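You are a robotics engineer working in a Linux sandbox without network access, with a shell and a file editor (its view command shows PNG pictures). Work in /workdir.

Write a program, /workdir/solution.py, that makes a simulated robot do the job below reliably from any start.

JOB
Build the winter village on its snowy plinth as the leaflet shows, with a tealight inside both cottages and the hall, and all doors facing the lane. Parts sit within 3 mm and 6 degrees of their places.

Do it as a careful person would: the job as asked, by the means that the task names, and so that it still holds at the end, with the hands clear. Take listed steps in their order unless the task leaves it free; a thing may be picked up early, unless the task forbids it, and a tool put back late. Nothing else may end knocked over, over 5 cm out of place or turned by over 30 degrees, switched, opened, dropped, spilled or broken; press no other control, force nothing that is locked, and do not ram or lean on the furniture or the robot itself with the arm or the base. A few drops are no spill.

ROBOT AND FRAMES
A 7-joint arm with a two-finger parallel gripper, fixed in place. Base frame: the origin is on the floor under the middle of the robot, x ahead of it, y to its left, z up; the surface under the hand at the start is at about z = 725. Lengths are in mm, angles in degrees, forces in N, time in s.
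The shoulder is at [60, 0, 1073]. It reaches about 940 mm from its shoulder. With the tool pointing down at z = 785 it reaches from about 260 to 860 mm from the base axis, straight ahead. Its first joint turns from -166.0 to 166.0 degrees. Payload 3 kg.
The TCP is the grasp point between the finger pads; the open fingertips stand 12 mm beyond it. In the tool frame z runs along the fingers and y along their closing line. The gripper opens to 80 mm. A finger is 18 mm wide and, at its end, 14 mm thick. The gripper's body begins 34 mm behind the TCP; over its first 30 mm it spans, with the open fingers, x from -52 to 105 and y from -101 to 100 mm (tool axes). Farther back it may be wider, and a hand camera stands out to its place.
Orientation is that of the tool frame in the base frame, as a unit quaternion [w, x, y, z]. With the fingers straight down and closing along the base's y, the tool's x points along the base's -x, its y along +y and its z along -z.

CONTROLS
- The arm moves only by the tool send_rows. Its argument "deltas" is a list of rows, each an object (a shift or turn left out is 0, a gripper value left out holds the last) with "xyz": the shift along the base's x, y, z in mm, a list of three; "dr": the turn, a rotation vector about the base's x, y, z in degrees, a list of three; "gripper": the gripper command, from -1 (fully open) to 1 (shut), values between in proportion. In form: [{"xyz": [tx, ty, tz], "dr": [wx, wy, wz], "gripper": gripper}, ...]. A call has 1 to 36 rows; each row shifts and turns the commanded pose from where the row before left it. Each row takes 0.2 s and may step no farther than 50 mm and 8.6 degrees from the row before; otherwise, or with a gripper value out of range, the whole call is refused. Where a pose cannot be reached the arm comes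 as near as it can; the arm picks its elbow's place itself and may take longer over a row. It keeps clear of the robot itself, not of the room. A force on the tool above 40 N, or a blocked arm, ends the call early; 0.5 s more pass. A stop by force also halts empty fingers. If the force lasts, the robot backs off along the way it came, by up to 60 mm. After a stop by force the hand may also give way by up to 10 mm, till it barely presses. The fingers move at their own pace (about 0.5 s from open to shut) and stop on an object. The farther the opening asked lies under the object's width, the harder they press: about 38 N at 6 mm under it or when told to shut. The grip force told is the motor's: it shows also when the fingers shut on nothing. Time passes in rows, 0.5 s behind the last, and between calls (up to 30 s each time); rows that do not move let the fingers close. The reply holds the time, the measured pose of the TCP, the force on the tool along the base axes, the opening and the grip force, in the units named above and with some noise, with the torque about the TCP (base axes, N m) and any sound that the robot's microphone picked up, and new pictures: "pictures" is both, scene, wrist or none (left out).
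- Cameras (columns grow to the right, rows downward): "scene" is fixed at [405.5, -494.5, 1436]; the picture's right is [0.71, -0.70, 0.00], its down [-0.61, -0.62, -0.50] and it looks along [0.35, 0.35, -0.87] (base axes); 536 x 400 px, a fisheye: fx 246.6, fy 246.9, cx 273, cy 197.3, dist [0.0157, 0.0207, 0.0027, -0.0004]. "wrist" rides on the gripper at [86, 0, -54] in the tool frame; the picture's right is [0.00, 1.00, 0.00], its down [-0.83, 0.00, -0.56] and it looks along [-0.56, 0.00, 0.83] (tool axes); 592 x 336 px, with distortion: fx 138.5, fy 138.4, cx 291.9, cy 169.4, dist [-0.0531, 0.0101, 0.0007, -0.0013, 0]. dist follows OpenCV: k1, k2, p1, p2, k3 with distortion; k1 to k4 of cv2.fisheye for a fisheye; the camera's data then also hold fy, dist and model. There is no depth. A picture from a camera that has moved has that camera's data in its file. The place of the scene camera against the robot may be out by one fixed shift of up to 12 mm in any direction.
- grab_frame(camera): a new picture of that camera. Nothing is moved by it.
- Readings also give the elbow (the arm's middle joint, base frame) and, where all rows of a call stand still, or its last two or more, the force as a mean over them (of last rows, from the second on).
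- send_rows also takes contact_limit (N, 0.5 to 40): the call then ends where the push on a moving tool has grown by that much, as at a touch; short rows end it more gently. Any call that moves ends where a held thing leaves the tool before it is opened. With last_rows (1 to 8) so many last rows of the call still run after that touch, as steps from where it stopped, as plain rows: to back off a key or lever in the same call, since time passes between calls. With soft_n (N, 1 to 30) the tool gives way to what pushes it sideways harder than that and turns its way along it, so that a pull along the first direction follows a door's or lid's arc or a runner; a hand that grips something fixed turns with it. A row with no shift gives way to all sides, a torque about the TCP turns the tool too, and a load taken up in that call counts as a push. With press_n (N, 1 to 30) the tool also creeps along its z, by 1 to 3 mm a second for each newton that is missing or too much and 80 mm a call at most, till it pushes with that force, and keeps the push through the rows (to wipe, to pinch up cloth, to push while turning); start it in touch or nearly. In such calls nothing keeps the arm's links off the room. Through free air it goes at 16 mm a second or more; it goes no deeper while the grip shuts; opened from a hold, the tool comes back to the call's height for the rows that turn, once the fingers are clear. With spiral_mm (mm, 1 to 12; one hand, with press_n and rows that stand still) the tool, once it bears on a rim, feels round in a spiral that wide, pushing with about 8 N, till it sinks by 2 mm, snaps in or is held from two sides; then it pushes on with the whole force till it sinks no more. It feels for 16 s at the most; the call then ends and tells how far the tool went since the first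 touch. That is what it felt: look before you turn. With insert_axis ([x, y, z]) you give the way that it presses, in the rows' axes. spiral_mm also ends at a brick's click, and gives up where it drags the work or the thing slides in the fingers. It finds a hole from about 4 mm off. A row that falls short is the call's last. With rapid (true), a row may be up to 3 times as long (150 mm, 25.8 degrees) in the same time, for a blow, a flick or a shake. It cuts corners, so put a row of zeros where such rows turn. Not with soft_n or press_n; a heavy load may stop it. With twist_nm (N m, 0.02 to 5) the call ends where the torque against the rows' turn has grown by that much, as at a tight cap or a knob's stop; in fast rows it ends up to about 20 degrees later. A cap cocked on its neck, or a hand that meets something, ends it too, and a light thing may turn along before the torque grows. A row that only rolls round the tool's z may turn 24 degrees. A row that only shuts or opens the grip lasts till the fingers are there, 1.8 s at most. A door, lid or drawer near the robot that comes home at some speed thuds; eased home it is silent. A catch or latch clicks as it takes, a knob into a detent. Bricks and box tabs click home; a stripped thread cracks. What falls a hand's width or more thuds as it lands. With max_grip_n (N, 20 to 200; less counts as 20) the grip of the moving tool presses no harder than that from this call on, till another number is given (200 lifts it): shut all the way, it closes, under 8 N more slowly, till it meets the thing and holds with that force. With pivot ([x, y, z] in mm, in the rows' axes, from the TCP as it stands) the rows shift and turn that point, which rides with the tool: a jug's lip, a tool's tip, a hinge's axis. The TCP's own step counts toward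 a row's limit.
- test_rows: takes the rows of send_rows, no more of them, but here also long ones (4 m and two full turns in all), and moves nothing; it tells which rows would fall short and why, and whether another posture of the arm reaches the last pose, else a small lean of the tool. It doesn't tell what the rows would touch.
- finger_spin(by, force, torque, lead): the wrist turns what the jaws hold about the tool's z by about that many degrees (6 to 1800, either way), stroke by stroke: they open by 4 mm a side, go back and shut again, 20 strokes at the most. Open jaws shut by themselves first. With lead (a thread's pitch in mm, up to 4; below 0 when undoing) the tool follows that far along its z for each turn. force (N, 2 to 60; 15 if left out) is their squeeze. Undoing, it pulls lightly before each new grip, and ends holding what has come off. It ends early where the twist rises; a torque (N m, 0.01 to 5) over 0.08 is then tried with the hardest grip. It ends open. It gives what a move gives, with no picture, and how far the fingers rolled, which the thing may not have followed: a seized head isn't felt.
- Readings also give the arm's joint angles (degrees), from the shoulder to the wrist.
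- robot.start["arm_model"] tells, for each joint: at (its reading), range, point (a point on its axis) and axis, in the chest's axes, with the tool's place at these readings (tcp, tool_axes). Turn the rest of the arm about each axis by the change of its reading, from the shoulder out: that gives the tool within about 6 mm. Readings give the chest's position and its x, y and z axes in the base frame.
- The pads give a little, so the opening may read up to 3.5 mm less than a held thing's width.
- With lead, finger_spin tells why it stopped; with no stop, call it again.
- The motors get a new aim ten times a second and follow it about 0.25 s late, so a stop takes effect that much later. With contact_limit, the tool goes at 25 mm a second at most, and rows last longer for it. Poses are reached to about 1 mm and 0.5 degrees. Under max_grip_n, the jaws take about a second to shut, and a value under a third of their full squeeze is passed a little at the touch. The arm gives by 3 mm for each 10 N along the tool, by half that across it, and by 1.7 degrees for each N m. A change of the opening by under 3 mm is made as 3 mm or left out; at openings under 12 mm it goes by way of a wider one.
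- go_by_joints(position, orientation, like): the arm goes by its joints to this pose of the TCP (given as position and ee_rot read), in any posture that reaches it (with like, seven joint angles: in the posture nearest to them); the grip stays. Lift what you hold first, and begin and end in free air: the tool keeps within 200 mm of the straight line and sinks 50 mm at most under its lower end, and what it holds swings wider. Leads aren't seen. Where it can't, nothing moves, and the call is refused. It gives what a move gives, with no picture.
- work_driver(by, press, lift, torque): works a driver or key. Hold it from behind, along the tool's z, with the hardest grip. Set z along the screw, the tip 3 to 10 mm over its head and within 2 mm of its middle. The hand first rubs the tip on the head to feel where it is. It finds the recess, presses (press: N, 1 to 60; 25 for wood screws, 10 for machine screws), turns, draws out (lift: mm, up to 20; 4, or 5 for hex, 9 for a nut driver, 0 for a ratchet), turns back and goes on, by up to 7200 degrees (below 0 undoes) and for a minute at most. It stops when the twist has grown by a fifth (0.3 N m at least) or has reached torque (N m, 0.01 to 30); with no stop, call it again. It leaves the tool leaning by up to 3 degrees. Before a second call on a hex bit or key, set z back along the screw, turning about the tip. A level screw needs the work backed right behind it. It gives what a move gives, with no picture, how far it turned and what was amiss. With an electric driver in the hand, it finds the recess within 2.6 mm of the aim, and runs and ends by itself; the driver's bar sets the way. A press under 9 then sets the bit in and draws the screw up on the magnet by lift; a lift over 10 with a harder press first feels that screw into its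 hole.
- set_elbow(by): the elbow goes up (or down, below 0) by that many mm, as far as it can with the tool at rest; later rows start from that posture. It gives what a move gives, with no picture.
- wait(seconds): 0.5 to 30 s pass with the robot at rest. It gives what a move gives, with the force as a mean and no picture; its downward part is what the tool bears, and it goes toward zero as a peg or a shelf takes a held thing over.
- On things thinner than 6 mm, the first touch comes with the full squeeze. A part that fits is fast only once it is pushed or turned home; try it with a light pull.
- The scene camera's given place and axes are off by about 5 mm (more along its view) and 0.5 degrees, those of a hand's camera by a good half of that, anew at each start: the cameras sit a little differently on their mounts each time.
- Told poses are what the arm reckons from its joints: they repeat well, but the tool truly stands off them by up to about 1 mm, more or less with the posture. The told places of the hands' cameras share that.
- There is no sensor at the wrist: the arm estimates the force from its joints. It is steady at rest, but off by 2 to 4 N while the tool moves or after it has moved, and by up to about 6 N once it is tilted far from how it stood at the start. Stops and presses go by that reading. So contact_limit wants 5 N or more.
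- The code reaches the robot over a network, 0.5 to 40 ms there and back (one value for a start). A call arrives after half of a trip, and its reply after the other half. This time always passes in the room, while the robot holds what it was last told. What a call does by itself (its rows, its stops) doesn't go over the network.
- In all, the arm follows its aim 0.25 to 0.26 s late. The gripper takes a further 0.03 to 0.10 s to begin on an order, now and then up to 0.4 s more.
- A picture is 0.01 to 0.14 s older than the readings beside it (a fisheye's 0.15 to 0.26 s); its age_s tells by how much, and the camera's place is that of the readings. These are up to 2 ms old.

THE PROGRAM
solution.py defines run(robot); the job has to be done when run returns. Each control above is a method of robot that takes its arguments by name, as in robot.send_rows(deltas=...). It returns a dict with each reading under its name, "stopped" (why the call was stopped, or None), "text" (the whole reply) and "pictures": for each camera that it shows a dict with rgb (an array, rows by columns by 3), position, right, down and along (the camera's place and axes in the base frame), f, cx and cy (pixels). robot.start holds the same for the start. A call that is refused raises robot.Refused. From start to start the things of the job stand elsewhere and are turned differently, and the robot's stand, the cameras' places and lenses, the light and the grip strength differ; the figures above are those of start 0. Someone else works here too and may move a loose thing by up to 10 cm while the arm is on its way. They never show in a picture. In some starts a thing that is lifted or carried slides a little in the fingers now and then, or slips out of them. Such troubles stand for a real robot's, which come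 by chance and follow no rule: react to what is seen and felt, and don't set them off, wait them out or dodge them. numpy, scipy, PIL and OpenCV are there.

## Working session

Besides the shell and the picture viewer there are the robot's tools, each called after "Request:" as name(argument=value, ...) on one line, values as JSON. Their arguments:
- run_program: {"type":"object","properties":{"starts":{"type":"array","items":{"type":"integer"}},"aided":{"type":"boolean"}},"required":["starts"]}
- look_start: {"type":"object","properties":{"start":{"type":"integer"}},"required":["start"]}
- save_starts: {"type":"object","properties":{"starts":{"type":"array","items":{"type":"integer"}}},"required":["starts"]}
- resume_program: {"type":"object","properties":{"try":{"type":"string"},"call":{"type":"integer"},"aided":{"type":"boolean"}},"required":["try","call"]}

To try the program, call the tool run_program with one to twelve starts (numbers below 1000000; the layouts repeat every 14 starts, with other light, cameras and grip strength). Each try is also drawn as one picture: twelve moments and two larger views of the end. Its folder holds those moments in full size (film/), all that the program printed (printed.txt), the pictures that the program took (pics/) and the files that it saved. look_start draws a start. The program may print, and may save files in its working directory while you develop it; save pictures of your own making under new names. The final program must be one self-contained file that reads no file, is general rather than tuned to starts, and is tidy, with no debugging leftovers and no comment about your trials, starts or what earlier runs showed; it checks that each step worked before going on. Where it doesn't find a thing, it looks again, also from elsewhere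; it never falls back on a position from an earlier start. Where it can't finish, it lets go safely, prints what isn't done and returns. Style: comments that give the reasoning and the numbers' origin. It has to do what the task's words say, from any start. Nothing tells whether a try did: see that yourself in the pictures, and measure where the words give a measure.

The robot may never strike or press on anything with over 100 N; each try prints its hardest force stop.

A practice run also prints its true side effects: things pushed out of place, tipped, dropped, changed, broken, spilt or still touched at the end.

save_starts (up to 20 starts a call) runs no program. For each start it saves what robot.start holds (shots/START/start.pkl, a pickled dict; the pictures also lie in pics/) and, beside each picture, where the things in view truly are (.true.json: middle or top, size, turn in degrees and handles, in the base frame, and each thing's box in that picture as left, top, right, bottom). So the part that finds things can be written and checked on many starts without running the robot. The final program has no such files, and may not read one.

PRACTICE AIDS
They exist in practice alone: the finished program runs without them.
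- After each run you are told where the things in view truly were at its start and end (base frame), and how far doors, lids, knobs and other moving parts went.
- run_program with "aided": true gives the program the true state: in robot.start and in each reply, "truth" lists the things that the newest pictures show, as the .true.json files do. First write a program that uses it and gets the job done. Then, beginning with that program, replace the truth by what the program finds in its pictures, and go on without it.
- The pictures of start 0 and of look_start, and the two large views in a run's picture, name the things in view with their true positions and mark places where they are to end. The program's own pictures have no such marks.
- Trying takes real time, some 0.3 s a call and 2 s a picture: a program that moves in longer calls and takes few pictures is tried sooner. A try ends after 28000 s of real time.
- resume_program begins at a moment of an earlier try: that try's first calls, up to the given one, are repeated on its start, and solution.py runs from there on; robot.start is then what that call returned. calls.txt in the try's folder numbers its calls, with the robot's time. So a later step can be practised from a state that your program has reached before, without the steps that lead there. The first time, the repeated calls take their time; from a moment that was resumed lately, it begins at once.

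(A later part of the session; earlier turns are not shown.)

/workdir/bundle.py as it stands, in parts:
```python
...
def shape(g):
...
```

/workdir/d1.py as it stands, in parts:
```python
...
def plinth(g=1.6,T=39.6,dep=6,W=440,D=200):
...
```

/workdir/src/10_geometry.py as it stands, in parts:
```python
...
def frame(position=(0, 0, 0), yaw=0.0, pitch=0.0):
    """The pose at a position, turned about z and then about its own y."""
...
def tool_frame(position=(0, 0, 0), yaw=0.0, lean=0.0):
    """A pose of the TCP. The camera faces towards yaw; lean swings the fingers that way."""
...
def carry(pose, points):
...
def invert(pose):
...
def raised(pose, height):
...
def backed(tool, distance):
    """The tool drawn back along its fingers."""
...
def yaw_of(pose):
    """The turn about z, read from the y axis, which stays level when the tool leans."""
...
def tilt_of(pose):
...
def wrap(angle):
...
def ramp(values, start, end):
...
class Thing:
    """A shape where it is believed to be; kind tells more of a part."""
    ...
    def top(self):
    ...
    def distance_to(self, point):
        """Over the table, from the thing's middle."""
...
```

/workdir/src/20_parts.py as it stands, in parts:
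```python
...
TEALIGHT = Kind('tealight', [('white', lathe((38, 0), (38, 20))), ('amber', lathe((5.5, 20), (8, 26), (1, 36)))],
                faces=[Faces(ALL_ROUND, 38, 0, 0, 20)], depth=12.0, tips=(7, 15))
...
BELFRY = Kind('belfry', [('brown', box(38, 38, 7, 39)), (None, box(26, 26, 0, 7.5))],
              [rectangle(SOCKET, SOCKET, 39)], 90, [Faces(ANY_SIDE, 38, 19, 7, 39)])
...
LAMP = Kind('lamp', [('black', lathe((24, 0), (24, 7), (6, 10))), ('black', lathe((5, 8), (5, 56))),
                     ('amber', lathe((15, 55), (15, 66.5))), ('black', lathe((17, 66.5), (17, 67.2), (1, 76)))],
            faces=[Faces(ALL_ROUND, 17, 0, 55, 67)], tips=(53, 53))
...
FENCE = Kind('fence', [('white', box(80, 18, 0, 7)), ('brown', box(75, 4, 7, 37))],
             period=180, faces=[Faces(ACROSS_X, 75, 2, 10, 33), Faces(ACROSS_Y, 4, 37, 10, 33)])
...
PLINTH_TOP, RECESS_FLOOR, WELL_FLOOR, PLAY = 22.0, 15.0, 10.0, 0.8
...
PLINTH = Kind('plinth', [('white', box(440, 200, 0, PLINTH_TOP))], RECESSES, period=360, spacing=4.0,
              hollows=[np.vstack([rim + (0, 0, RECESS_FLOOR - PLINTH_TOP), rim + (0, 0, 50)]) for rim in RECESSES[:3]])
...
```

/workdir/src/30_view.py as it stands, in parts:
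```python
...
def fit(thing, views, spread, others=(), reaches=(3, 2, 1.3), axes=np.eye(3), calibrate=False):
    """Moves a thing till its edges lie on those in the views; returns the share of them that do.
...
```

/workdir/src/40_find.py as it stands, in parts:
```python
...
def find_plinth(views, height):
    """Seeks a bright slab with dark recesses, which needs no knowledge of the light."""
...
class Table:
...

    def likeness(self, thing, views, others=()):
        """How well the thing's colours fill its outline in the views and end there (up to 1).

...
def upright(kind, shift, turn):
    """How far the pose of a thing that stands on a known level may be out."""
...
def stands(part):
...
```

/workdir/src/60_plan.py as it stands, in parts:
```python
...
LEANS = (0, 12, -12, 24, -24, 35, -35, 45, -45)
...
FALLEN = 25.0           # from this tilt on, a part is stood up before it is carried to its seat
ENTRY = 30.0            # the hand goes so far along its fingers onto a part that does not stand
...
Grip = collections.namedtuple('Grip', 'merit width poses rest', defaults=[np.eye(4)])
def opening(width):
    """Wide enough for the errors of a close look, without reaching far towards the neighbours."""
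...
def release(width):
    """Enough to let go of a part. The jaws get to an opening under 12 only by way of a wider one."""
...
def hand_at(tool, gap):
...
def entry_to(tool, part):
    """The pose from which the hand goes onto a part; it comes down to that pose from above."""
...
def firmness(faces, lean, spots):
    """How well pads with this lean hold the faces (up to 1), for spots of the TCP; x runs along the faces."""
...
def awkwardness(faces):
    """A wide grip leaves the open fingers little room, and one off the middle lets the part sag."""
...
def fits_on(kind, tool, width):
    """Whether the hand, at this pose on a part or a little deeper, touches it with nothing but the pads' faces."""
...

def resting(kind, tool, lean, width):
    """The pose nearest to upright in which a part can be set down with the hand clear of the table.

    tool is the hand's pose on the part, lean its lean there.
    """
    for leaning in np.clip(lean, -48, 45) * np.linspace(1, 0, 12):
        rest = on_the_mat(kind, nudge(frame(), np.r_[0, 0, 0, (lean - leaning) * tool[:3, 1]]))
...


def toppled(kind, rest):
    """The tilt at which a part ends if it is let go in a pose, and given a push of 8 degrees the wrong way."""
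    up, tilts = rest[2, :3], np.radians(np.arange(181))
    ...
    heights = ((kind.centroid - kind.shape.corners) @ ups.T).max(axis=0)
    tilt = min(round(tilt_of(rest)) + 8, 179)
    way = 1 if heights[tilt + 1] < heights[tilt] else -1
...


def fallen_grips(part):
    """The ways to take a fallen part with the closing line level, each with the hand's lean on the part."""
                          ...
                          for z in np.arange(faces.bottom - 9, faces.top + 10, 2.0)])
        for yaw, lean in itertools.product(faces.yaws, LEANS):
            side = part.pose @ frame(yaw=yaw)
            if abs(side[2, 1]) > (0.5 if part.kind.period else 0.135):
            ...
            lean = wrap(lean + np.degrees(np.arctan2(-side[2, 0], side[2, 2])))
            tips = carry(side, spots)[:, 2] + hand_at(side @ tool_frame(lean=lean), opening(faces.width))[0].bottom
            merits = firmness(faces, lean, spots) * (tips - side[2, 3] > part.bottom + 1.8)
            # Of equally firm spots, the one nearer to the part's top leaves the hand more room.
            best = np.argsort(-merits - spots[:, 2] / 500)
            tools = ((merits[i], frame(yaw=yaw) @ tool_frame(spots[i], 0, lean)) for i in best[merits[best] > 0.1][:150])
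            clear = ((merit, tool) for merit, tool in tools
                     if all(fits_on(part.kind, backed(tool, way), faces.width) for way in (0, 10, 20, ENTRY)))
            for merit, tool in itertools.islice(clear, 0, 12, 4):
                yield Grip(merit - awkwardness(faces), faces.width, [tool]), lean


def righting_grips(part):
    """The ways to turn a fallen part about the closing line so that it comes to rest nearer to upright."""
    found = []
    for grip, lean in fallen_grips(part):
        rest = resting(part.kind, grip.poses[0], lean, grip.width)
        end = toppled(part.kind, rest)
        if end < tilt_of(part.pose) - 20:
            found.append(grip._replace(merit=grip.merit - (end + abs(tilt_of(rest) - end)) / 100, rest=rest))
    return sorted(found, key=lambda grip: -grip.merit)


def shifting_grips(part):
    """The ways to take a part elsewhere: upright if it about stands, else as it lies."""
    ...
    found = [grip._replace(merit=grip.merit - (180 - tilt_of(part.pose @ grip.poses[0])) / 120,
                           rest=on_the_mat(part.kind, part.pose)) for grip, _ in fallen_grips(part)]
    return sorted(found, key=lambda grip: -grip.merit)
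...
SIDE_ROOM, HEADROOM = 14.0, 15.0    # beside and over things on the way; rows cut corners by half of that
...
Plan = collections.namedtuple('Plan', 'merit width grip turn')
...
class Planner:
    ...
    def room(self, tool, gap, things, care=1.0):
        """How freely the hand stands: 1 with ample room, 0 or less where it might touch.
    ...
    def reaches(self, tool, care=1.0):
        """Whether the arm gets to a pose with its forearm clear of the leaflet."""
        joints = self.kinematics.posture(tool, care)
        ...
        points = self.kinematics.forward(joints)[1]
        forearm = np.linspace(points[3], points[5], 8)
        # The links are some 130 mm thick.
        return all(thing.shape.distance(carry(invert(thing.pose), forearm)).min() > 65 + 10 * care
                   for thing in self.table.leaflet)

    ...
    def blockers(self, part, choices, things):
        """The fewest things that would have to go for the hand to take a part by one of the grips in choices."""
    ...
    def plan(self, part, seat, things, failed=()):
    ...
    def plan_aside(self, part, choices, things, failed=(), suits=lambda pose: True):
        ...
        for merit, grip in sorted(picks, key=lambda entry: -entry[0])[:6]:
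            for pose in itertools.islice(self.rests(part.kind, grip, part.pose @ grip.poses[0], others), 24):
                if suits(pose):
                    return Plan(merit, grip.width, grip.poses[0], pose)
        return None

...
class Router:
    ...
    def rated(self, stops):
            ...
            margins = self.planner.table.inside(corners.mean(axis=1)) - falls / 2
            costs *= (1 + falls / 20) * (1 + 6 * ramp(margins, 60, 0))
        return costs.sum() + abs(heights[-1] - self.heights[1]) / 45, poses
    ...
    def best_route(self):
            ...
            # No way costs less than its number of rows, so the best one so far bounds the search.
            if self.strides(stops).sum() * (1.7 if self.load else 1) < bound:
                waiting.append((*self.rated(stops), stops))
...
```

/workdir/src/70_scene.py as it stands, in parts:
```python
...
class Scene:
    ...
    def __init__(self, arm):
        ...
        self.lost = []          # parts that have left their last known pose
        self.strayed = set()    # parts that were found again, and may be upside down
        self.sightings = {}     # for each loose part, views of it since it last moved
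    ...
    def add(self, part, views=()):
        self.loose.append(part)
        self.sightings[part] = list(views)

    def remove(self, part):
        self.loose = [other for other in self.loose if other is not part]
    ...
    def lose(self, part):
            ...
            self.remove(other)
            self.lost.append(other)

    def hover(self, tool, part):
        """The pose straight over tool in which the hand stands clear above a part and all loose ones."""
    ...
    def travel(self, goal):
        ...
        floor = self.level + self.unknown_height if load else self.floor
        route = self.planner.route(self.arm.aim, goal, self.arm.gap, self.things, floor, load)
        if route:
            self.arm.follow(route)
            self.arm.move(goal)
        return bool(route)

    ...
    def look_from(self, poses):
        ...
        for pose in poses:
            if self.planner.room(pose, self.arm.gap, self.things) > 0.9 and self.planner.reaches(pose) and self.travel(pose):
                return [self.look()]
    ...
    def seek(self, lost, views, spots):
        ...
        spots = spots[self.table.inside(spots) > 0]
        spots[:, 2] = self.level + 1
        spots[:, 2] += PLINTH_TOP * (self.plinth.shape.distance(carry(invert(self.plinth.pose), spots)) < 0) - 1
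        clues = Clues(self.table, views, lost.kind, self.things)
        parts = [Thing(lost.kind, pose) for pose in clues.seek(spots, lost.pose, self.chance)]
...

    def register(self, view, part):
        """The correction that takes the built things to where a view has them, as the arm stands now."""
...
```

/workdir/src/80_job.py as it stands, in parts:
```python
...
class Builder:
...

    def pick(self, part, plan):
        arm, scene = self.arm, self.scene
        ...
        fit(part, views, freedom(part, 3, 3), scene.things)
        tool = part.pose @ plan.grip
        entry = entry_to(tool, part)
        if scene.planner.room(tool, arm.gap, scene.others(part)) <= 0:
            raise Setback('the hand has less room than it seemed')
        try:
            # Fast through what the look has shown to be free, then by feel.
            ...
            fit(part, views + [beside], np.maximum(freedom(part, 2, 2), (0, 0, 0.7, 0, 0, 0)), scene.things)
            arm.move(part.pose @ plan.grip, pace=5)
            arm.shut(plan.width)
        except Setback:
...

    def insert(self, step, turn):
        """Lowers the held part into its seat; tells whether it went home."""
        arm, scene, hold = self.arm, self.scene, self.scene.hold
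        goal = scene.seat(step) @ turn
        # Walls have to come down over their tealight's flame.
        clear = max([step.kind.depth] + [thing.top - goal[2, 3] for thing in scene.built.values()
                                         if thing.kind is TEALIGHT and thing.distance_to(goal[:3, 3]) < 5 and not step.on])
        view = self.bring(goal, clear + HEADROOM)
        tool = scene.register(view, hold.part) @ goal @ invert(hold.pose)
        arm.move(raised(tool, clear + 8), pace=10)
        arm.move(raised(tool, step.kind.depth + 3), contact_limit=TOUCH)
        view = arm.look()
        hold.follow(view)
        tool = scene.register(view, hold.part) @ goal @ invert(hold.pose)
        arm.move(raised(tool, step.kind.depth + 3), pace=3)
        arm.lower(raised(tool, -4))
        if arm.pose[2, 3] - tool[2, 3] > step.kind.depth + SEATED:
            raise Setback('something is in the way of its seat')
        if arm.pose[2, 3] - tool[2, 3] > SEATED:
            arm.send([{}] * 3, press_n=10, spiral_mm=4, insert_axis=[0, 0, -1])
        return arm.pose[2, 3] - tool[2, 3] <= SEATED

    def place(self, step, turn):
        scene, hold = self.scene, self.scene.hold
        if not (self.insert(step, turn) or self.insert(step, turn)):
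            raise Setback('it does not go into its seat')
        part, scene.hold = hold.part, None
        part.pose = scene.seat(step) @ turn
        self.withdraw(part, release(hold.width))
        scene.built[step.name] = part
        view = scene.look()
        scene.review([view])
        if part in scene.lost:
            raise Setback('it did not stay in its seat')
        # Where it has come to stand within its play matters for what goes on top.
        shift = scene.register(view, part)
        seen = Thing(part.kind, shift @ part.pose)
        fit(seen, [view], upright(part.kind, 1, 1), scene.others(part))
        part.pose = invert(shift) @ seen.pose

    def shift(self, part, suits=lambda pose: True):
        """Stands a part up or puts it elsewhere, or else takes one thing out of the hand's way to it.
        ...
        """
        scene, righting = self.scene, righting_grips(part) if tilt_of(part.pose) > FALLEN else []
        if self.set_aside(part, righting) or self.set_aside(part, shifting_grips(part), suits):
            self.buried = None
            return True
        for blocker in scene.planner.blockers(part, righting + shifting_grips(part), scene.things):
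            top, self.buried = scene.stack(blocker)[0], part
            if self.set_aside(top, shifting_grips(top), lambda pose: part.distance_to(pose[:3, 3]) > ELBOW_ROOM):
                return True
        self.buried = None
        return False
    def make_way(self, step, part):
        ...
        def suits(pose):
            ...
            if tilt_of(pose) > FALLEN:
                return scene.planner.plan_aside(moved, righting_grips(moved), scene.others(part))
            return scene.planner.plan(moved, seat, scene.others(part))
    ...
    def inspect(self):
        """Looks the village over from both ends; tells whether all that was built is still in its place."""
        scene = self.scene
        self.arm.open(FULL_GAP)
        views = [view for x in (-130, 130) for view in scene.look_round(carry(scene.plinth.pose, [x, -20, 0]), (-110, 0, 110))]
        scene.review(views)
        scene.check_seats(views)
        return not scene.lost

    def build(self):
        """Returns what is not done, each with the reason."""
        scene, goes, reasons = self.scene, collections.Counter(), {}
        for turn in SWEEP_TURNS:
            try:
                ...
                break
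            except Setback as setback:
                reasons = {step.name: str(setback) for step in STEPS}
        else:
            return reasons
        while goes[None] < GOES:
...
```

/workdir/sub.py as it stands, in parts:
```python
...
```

```bash
cd /workdir && python - <<'E'
from sub import sub
sub('60',"costs *= (1 + falls / 20) * (1 + 6 * ramp(margins, 60, 0))","costs *= (1 + (falls / 35) ** 2) * (1 + 6 * ramp(margins, 60, 0))")
sub('60',"if self.strides(stops).sum() * (1.7 if self.load else 1) < bound:","if self.strides(stops).sum() < bound:")
# fallen grips at several heights over the ground
sub('60','''            tips = carry(side, spots)[:, 2] + hand_at(side @ tool_frame(lean=lean), opening(faces.width))[0].bottom
            merits = firmness(faces, lean, spots) * (tips - side[2, 3] > part.bottom + 1.8)
            # Of equally firm spots, the one nearer to the part's top leaves the hand more room.
            best = np.argsort(-merits - spots[:, 2] / 500)
            tools = ((merits[i], frame(yaw=yaw) @ tool_frame(spots[i], 0, lean)) for i in best[merits[best] > 0.1][:150])
            clear = ((merit, tool) for merit, tool in tools
                     if all(fits_on(part.kind, backed(tool, way), faces.width) for way in (0, 10, 20, ENTRY)))
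            for merit, tool in itertools.islice(clear, 0, 12, 4):
                yield Grip(merit - awkwardness(faces), faces.width, [tool]), lean
''','''            pads = hand_at(side @ tool_frame(lean=lean), opening(faces.width))[0]
            tips = carry(side, spots)[:, 2] - side[2, 3] + pads.bottom
            merits, least, count = firmness(faces, lean, spots), part.bottom + 1.8, 0
            # Of equally firm spots, the one nearer to the part's top leaves the hand more room.
            for index in np.argsort(-merits - spots[:, 2] / 500):
                tool = frame(yaw=yaw) @ tool_frame(spots[index], 0, lean)
                if (merits[index] > 0.1 and tips[index] > least and count < 5
                        and all(fits_on(part.kind, backed(tool, way), faces.width) for way in (0, 10, 20, ENTRY))):
                    yield Grip(merits[index] - awkwardness(faces), faces.width, [tool]), lean
                    # The part's lowest point may lie in a recess, so spots that are ever higher are offered too.
                    least, count = tips[index] + 1 + 0.5 * count, count + 1
''')
sub('60','''def resting(kind, tool, lean, width):
    """The pose nearest to upright in which a part can be set down with the hand clear of the table.

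    tool is the hand's pose on the part, lean its lean there.
    """
    for leaning in np.clip(lean, -48, 45) * np.linspace(1, 0, 12):''','''def resting(kind, tool, lean, limit, width):
    """The pose nearest to upright in which a part can be set down with the hand clear of the table.

    tool is the hand's pose on the part and lean its lean there; over the table it leans up to limit.
    """
    for leaning in np.clip(lean, -limit, limit) * np.linspace(1, 0, 16):''')
sub('60','''        rest = resting(part.kind, grip.poses[0], lean, grip.width)
        end = toppled(part.kind, rest)
        if end < tilt_of(part.pose) - 20:
            found.append(grip._replace(merit=grip.merit - (end + abs(tilt_of(rest) - end)) / 100, rest=rest))
''','''        # The arm gets to a steeper lean in few places, so that is the second choice.
        for limit in (46, 60):
            rest = resting(part.kind, grip.poses[0], lean, limit, grip.width)
            end = toppled(part.kind, rest)
            if end < tilt_of(part.pose) - 20:
                found.append(grip._replace(merit=grip.merit - (end + abs(tilt_of(rest) - end)) / 100 - (limit - 46) / 70,
                                           rest=rest))
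                break
''')
sub('60','''        """Whether the arm gets to a pose with its forearm clear of the leaflet."""''','''        """Whether the arm gets to a pose with its forearm and wrist clear of the leaflet and the table."""''')
sub('60','''        forearm = np.linspace(points[3], points[5], 8)
        # The links are some 130 mm thick.
        return all(thing.shape.distance(carry(invert(thing.pose), forearm)).min() > 65 + 10 * care
                   for thing in self.table.leaflet)''','''        forearm = np.linspace(points[3], points[5], 8)
        # The links are some 130 mm thick.
        return all(thing.shape.distance(carry(invert(thing.pose), forearm)).min() > 65 + 10 * care
                   for thing in (*self.table.leaflet, self.bounds[1]))''')
sub('60','''            for pose in itertools.islice(self.rests(part.kind, grip, part.pose @ grip.poses[0], others), 24):
                if suits(pose):
                    return Plan(merit, grip.width, grip.poses[0], pose)
''','''            tool, load = part.pose @ grip.poses[0], Thing(part.kind, invert(grip.poses[0]))
            for pose in itertools.islice(self.rests(part.kind, grip, tool, others), 24):
                goal = raised(pose @ grip.poses[0], HEADROOM)
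                if suits(pose) and self.route(tool, goal, grip.width, others, self.table.pose[2, 3], load):
                    return Plan(merit, grip.width, grip.poses[0], pose)
''')
E
cat > t44.py <<'E'
exec(open('t40.py').read())
for run,call,kind in (('025_start30',388,BELFRY),('025_start31',525,FENCE),('025_start31',783,LAMP),('025_start36',1660,LAMP)):
    T,P,lost=world(run,call)
    part=[t for t in T+lost if t.kind is kind and not stands(t)][0]
    O=[t for t in T if t is not part]; print(run,kind.name)
    for name,f in (('right',righting_grips),('shift',shifting_grips)):
        t0=time.process_time(); G=f(part); t1=time.process_time(); out=[]
        for g in G:
            tool=part.pose@g.poses[0]
            if P.room(tool,opening(g.width),T[:2])>0: out.append(show(g,part)+('R' if P.reaches(tool) else '-')+('O' if P.room(tool,opening(g.width),O)>0 else '-'))
        p=P.plan_aside(part,G,O)
        print(' ',name,len(G),len(out),f'{t1-t0:.1f}s',' '.join(out[::max(1,len(out)//4)][:4]),'PLAN',p and (lean(part.pose@p.grip),lean(p.turn@p.grip),round(tilt_of(p.turn))),[b.kind.name for b in P.blockers(part,G,O)],f'{time.process_time()-t1:.1f}s')
E
python t44.py; python t43.py 024_start38 025_start35 025_start36 | tail -4
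```

```text
025_start30 belfry
  right 42 32 1.2s [m0.83 w38 pick-45 set30 t15 z18]R- [m0.69 w38 pick-45 set30 t15 z28]RO [m0.32 w38 pick-24 set31 t35 z20]RO [m0.23 w38 pick-24 set34 t32 z24]RO PLAN (24, -46, 20) [] 6.5s
  shift 90 70 1.1s [m0.97 w38 pick0 set0 t90 z18]RO [m0.85 w38 pick-12 set-12 t90 z22]RO [m0.75 w38 pick12 set12 t90 z28]RO [m0.65 w38 pick-35 set-35 t90 z22]RO PLAN (0, 0, 90) [] 3.7s
025_start31 fence
  right 0 0 0.5s  PLAN None [] 0.0s
  shift 16 8 0.4s [m0.02 w75 pick0 set0 t108 z16]RO [m-0.10 w75 pick0 set0 t108 z18]RO [m-0.17 w75 pick12 set12 t108 z18]RO [m-0.21 w75 pick-12 set-12 t108 z18]RO PLAN (0, 0, 108) [] 1.1s
025_start31 lamp
  right 20 0 0.6s  PLAN None [] 0.0s
  shift 72 2 0.4s [m0.27 w17 pick0 set0 t86 z39]R- [m0.27 w17 pick0 set0 t86 z39]R- PLAN None ['blue cottage', 'long roof', 'short roof'] 0.1s
025_start36 lamp
  right 21 2 0.5s [m-0.03 w17 pick24 set-60 t4 z38]R- [m-0.11 w17 pick-24 set52 t12 z38]R- PLAN None ['hall', 'long roof', 'tower', 'belfry', 'spire'] 0.1s
  shift 70 4 0.5s [m0.29 w17 pick0 set0 t88 z36]R- [m0.29 w17 pick0 set0 t88 z36]R- [m0.00 w17 pick24 set24 t88 z38]R- [m0.00 w17 pick-24 set-24 t88 z38]R- PLAN None ['red cottage', 'short roof', 'tower', 'belfry', 'spire'] 0.2s
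spire 17:67/151 25:54/151 22:44/151 13:69/150 13:69/150
fence 18:84/144 8:21/25 34:35/43 15:33/37 14:19/21
fir 32:24/37 13:37/83 8:29/37 14:21/37 10:48/93 22:23/37 2:93/94
cpu 131.13716617999995
```

```bash
cd /workdir && python - <<'E'
import sys; sys.argv=['x']
exec(open('/workdir/t40.py').read())
T,P,lost=world('025_start31',525)
part=[t for t in T+lost if t.kind is FENCE][0]
print(FENCE.centroid,[ (t,toppled(FENCE,frame(yaw=90)@frame(pitch=t)@frame(yaw=90))) for t in (10,20,25,28,30,35)])
for g,l in fallen_grips(part):
    r=resting(FENCE,g.poses[0],l,60,g.width); print(round(g.merit,2),'lean on part',round(l),'world',lean(part.pose@g.poses[0]),g.poses[0][:3,3],'rest',round(tilt_of(r)),lean(r@g.poses[0]),toppled(FENCE,r))
E
```

```text
[ 0.    0.   12.23] [(10, 0), (20, 0), (25, 0), (28, 103), (30, 103), (35, 103)]
0.09 lean on part -108 world 0 [ 0.  7. 19.] rest 56 -52 103
0.02 lean on part -108 world 0 [ 0.  9. 19.] rest 56 -52 103
-0.09 lean on part -108 world 0 [ 0. 11. 19.] rest 52 -56 103
0.05 lean on part -96 world 12 [ 0.  9. 19.] rest 44 -52 103
-0.06 lean on part -96 world 12 [ 0. 11. 19.] rest 44 -52 103
-0.11 lean on part -120 world -12 [ 0. 11. 19.] rest 68 -52 103
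-0.07 lean on part -84 world 24 [ 0. 11. 21.] rest 28 -56 103
-0.14 lean on part -132 world -24 [ 0. 11. 21.] rest 80 -52 103
0.09 lean on part 108 world 0 [ 0.  7. 19.] rest 80 28 103
0.02 lean on part 108 world 0 [ 0.  9. 19.] rest 80 28 103
-0.09 lean on part 108 world 0 [ 0. 11. 19.] rest 80 28 103
-0.11 lean on part 120 world 12 [ 0. 11. 19.] rest 92 28 103
0.05 lean on part 96 world -12 [ 0.  9. 19.] rest 68 28 103
-0.06 lean on part 96 world -12 [ 0. 11. 19.] rest 68 28 103
-0.14 lean on part 132 world 24 [ 0. 11. 21.] rest 108 24 103
-0.07 lean on part 84 world -24 [ 0. 11. 21.] rest 52 32 103
```

```bash
cd /workdir && python - <<'E'
from sub import sub
sub('40','''    def likeness(self, thing, views, others=()):''','''    def ground(self, points):
        """The height of the mat or of the plinth's top, whichever lies under points."""
        x, y, _ = np.moveaxis(np.abs(carry(invert(self.plinth.pose), points)), -1, 0)
        return self.plinth.pose[2, 3] + PLINTH_TOP * ((x < PLINTH.shape.high[0]) & (y < PLINTH.shape.high[1]))

    def likeness(self, thing, views, others=()):''')
sub('70','''        spots[:, 2] = self.level + 1
        spots[:, 2] += PLINTH_TOP * (self.plinth.shape.distance(carry(invert(self.plinth.pose), spots)) < 0) - 1
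''','''        spots[:, 2] = self.table.ground(spots)
''')
sub('60','def fallen_grips(part):','def fallen_grips(part, table):')
sub('60','''        for yaw, lean in itertools.product(faces.yaws, LEANS):
            side = part.pose @ frame(yaw=yaw)''','''        for yaw, lean in itertools.product(faces.yaws, (*LEANS, 30, -30)):
            side = part.pose @ frame(yaw=yaw)''')
sub('60','''            tips = carry(side, spots)[:, 2] - side[2, 3] + pads.bottom
            merits, least, count = firmness(faces, lean, spots), part.bottom + 1.8, 0
''','''            places = carry(side, spots)
            tips = places[:, 2] - side[2, 3] + pads.bottom - table.ground(places)
            merits, least, count = firmness(faces, lean, spots), 1.8, 0
''')
sub('60','''tips[index] > least and count < 5''','''tips[index] > least and count < 3''')
sub('60','''                    # The part's lowest point may lie in a recess, so spots that are ever higher are offered too.
                    least, count = tips[index] + 1 + 0.5 * count, count + 1
''','''                    # Higher spots are offered too, in case the part lies on something.
                    least, count = tips[index] + 1.5 * (1 + count), count + 1
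''')
sub('60','def righting_grips(part):','def righting_grips(part, table):')
sub('60','''    for grip, lean in fallen_grips(part):
        # The arm''','''    for grip, lean in fallen_grips(part, table) if tilt_of(part.pose) > FALLEN else ():
        # The arm''')
sub('60','def shifting_grips(part):','def shifting_grips(part, table):')
sub('60','for grip, _ in fallen_grips(part)]','for grip, _ in fallen_grips(part, table)]')
sub('60','a push of 8 degrees','a push of 7 degrees'); sub('60','round(tilt_of(rest)) + 8','round(tilt_of(rest)) + 7')
sub('80','''        scene, righting = self.scene, righting_grips(part) if tilt_of(part.pose) > FALLEN else []
        if self.set_aside(part, righting) or self.set_aside(part, shifting_grips(part), suits):
            self.buried = None
            return True
        for blocker in scene.planner.blockers(part, righting + shifting_grips(part), scene.things):
            top, self.buried = scene.stack(blocker)[0], part
            if self.set_aside(top, shifting_grips(top), lambda pose: part.distance_to(pose[:3, 3]) > ELBOW_ROOM):
                return True
''','''        scene = self.scene
        righting, shifting = righting_grips(part, scene.table), shifting_grips(part, scene.table)
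        if self.set_aside(part, righting) or self.set_aside(part, shifting, suits):
            self.buried = None
            return True
        for blocker in scene.planner.blockers(part, righting + shifting, scene.things):
            top, self.buried = scene.stack(blocker)[0], part
            if self.set_aside(top, shifting_grips(top, scene.table),
                              lambda pose: part.distance_to(pose[:3, 3]) > ELBOW_ROOM):
                return True
''')
sub('80','righting_grips(moved)','righting_grips(moved, scene.table)')
# lost parts stay obstacles
sub('70','''        self.strayed = set()''','''        self.unfound = []       # those, and the ones sought in vain: they may still be about where they were
        self.strayed = set()''')
sub('70','''        self.loose.append(part)
        self.sightings[part] = list(views)
''','''        self.loose.append(part)
        self.sightings[part] = list(views)
        self.unfound = [other for other in self.unfound if other is not part and other.kind in self.missing()]
''')
sub('70','''            self.lost.append(other)
''','''            self.lost.append(other)
            self.unfound.append(other)
''')
sub('70','''        route = self.planner.route(self.arm.aim, goal, self.arm.gap, self.things, floor, load)
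        if route:
            self.arm.follow(route)
            self.arm.move(goal)
''','''        route = self.planner.route(self.arm.aim, goal, self.arm.gap, self.things + self.unfound, floor, load)
        if route:
            self.arm.follow(route)
            self.arm.move(goal, contact_limit=2 * TOUCH)
''')
sub('70','''            if self.planner.room(pose, self.arm.gap, self.things) > 0.9 and self.planner.reaches(pose) and self.travel(pose):''','''            if (self.planner.room(pose, self.arm.gap, self.things + self.unfound) > 0.9
                    and self.planner.reaches(pose) and self.travel(pose)):''')
s=open('src/70_scene.py').read()
a=s.index('    def register(self, view, part):')
s=s[:a]+'''    def register(self, views, others=()):
        """The correction that takes the built things to where views have them, as the arm stands now."""
        seen = Thing(PLINTH, self.plinth.pose)
        edges = fit(seen, views, [2, 2, 0.8, 0.1, 0.1, 0.4], [*self.others(self.plinth), *others], (4, 2.5, 1.5, 1.3))
        if edges < 0.3:
            self.find_plinth_again(views)
            raise Setback('the plinth was not where it had been')
        # The arm's and the camera's errors account for up to 2 mm. More means that the plinth has been pushed.
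        if np.linalg.norm((seen.corners - self.plinth.corners)[:, :2], axis=1).max() > 2.5:
            self.move_village(frame([*seen.pose[:2, 3], self.level], yaw_of(seen.pose)))
        return seen.pose @ invert(self.plinth.pose)

    def find_plinth_again(self, views):
        """Seeks the plinth from higher up."""
        for _ in range(2):
            self.arm.send(self.arm.rows_along([raised(self.arm.aim, 60)]))
            views = views + [self.arm.look()]
        pose = find_plinth(views, self.level)
        # Houses hide the recesses that tell its front from its back, and nobody turns it round.
        turn = 180 * (abs(wrap(yaw_of(pose) - yaw_of(self.plinth.pose))) > 90)
        trials = [Thing(PLINTH, start) for start in (self.plinth.pose, pose @ frame(yaw=turn))]
        shares = [fit(trial, views, upright(PLINTH, 8, 3), reaches=(5, 4, 3, 2, 1.3)) for trial in trials]
        if max(shares) > 0.25:
            self.move_village(trials[np.argmax(shares)].pose)

    def move_village(self, pose):
        """Notes a new pose of the plinth, which has taken along what is built on it."""
        shift = pose @ invert(self.plinth.pose)
        for thing in (self.plinth, *self.built.values()):
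            thing.pose = shift @ thing.pose
'''
open('src/70_scene.py','w').write(s)
s=open('src/80_job.py').read()
a=s.index('    def insert(self, step, turn):'); b=s.index('    def shift(')
s=s[:a]+'''    def insert(self, step, turn):
        """Lowers the held part into its seat; tells whether it went home."""
        arm, scene, hold = self.arm, self.scene, self.scene.hold

        def aim(view):
            correction = scene.register([view], [hold.part])
            return correction @ scene.seat(step) @ turn @ invert(hold.pose)

        goal = scene.seat(step) @ turn
        # Walls have to come down over their tealight's flame.
        clear = max([step.kind.depth] + [thing.top - goal[2, 3] for thing in scene.built.values() if not step.on
                                         and thing.kind is TEALIGHT and thing.distance_to(goal[:3, 3]) < 5])
        tool = aim(self.bring(goal, clear + HEADROOM))
        arm.move(raised(tool, clear + 8), pace=10)
        arm.move(raised(tool, step.kind.depth + 3), contact_limit=TOUCH)
        view = arm.look()
        hold.follow(view)
        tool = aim(view)
        arm.move(raised(tool, step.kind.depth + 3), pace=3)
        arm.lower(raised(tool, -4))
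        if arm.pose[2, 3] - tool[2, 3] > step.kind.depth + SEATED:
            raise Setback('something is in the way of its seat')
        # A part that only grazes the rim slips in under a push. Feeling round may drag the plinth, so it comes last.
        for feeling in ({}, {'spiral_mm': 3}):
            if arm.pose[2, 3] - tool[2, 3] > SEATED:
                arm.send([{}] * 8, press_n=10, insert_axis=[0, 0, -1], **feeling)
        return arm.pose[2, 3] - tool[2, 3] <= SEATED

    def place(self, step, turn):
        scene, hold = self.scene, self.scene.hold
        if not (self.insert(step, turn) or self.insert(step, turn)):
            raise Setback('it does not go into its seat')
        part, scene.hold = hold.part, None
        part.pose = scene.seat(step) @ turn
        scene.built[step.name] = part
        self.withdraw(part, release(hold.width))
        view = scene.look()
        correction = scene.register([view])
        scene.review([view])
        if part in scene.lost:
            raise Setback('it did not stay in its seat')
        # Where it has come to stand within its play matters for what goes on top.
        seen = Thing(part.kind, correction @ part.pose)
        fit(seen, [view], upright(part.kind, 1, 1), scene.others(part))
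        part.pose = invert(correction) @ seen.pose

'''+s[b:]
open('src/80_job.py','w').write(s)
sub('80','''        scene.review(views)
        scene.check_seats(views)''','''        scene.register(views)
        scene.review(views)
        scene.check_seats(views)''')
sub('80','''        tool = part.pose @ plan.grip
        entry = entry_to(tool, part)
        if scene.planner.room(tool, arm.gap, scene.others(part)) <= 0:
            raise Setback('the hand has less room than it seemed')
        try:''','''        tool = self.aim_at(part, plan)
        entry = entry_to(tool, part)
        try:''')
sub('80','''            arm.move(part.pose @ plan.grip, pace=5)
''','''            arm.move(self.aim_at(part, plan, 0.5), pace=5)
''')
sub('80','''    def pick(self, part, plan):''','''    def aim_at(self, part, plan, least=0.0):
        """The tool's pose for a grip, lifted a little if the part has turned out to lie lower than planned."""
        for lift in range(4):
            tool = raised(part.pose @ plan.grip, lift)
            if self.scene.planner.room(tool, self.arm.gap, self.scene.others(part)) > least:
                return tool
        raise Setback('the hand has less room than it seemed')

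    def pick(self, part, plan):''')
sub('80',"def aim_at(self, part, plan, least=0.0):","def aim_at(self, part, plan, least=0.0):")
sub('80',"arm.move(self.aim_at(part, plan, 0.5), pace=5)","# The hand is there already, so half of the usual margin will do.\n            arm.move(self.aim_at(part, plan, -0.15), pace=5)")
sub('80','''            except Setback as setback:
                reasons[task] = str(setback)
''','''            except Setback as setback:
                reasons[task] = str(setback)
                scene.planner.whim = 0.06 * goes[task]
''')
sub('80','''        scene.built[step.name] = part
        self.withdraw''','''        scene.built[step.name], scene.planner.whim = part, 0.0
        self.withdraw''')
E
sed -i 's/G=f(part)/G=f(part,P.table)/' t44.py; python t44.py; grep -n "def room" -A 18 src/60_plan.py
```

```text
025_start30 belfry
  right 30 23 1.3s [m0.83 w38 pick30 set-46 t14 z20]RO [m0.77 w38 pick24 set-46 t20 z20]RO [m0.68 w38 pick-35 set31 t24 z24]RO [m0.32 w38 pick-24 set31 t35 z20]RO PLAN (30, -46, 14) [] 6.1s
  shift 66 52 1.2s [m0.97 w38 pick0 set0 t90 z18]RO [m0.87 w38 pick12 set12 t90 z20]RO [m0.72 w38 pick-30 set-30 t90 z18]RO [m0.68 w38 pick-35 set-35 t90 z20]RO PLAN (0, 0, 90) [] 3.1s
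025_start31 fence
  right 0 0 0.5s  PLAN None [] 0.0s
  shift 8 8 0.4s [m0.02 w75 pick0 set0 t108 z16]RO [m-0.10 w75 pick0 set0 t108 z18]RO [m-0.17 w75 pick12 set12 t108 z18]RO [m-0.21 w75 pick-12 set-12 t108 z18]RO PLAN (0, 0, 108) [] 1.1s
025_start31 lamp
  right 9 6 0.3s [m0.19 w17 pick-45 set41 t0 z39]R- [m0.09 w17 pick-35 set46 t5 z39]R- [m0.08 w17 pick-30 set46 t10 z39]R- [m0.01 w17 pick24 set-60 t2 z39]R- PLAN None ['hall', 'long roof'] 0.3s
  shift 20 17 0.3s [m0.30 w17 pick0 set0 t86 z37]R- [m0.16 w17 pick-12 set-12 t86 z39]R- [m0.04 w17 pick-24 set-24 t86 z39]R- [m-0.07 w17 pick-30 set-30 t86 z39]R- PLAN None ['blue cottage', 'short roof'] 0.9s
025_start36 lamp
  right 2 2 0.3s [m-0.07 w17 pick24 set-60 t4 z38]R- [m-0.15 w17 pick-24 set52 t12 z38]R- PLAN None ['hall', 'long roof', 'tower', 'belfry', 'spire'] 0.1s
  shift 10 10 0.3s [m0.31 w17 pick0 set0 t88 z36]R- [m0.27 w17 pick0 set0 t88 z38]R- [m0.16 w17 pick12 set12 t88 z38]R- [m0.15 w17 pick12 set12 t88 z38]R- PLAN None ['red cottage', 'short roof', 'spire'] 0.4s
211:    def room(self, tool, gap, things, care=1.0):
212-        """How freely the hand stands: 1 with ample room, 0 or less where it might touch.
213-
214-        care scales what counts as ample.
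215-        """
216-        room = 1.0
217-        for piece, least, more in zip(hand_at(tool, gap), (1.5, 4), (5.5 * care, 12 * care)):
218-            for thing in (*things, *self.bounds):
219-                distance = piece.gap_to(thing, least + more)
220-                if least < distance < least + more:
221-                    # Heights are known better than places, so less is needed underneath.
222-                    distance = max(distance, Thing(piece.shape, raised(piece.pose, more)).gap_to(thing, least + more))
223-                room = min(room, (distance - least) / more)
224-                if room <= 0:
225-                    return room
226-        return room
227-
228-    def reaches(self, tool, care=1.0):
229-        """Whether the arm gets to a pose with its forearm and wrist clear of the leaflet and the table."""
```

```bash
cd /workdir; ls; wc -l src/*; cat mk.py; cat sub.py
```

```text
bundle.py
col.pkl
d1.py
d2.py
dev.py
dims.py
doors.pkl
ev.py
exp_head.py
faces.py
h1.py
kin.py
lf.py
lib.py
mk.py
mont.py
mounts.pkl
o0.txt
o1.txt
pics
runs
shots
sideview.py
solution.py
src
src_v1
src_v2
src_v3
start0
state.pkl
sub.py
t1.py
t10.py
t11.py
t12.py
t13.py
t14.py
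t15.py
t16.py
t17.py
t18.py
t19.py
t2.py
t20.py
t21.py
t22.py
t23.py
t24.py
t25.py
t26.py
t27.py
t28.py
t3.py
t30.py
t31.py
t32.py
t33.py
t34.py
t35.py
t36.py
t37.py
t38.py
t39.py
t4.py
t40.py
t41.py
t42.py
t43.py
t44.py
t5.py
t6.py
t7.py
t8.py
t9.py
v
x_debug.py
x_drop.py
x_elbow.py
x_grip.py
x_near.py
x_over.py
x_stat.py
x_survey.py
x_tmp.py
    17 src/00_head.py
   257 src/10_geometry.py
   156 src/20_parts.py
   193 src/30_view.py
   290 src/40_find.py
   161 src/45_seek.py
   169 src/50_arm.py
   439 src/60_plan.py
    60 src/65_hold.py
   324 src/70_scene.py
   293 src/80_job.py
  2359 total
import sys,glob
files=sorted(glob.glob('/workdir/src/*.py'))
def source(upto='99'): return ''.join(open(f).read() for f in files if f.split('/')[-1][:2]<=upto)
if __name__=='__main__':
    s=source(sys.argv[2] if len(sys.argv)>2 else '99')
    if len(sys.argv)>1 and sys.argv[1]!='-': s+='\n\n'+open(sys.argv[1]).read()
    open('/workdir/solution.py','w').write(s)
def sub(f,a,b):
    f=f if '/' in f or f.endswith('.py') else __import__('glob').glob(f'/workdir/src/{f}*')[0]
    s=open(f).read(); assert s.count(a)==1,(f,a[:60],s.count(a)); open(f,'w').write(s.replace(a,b))
```

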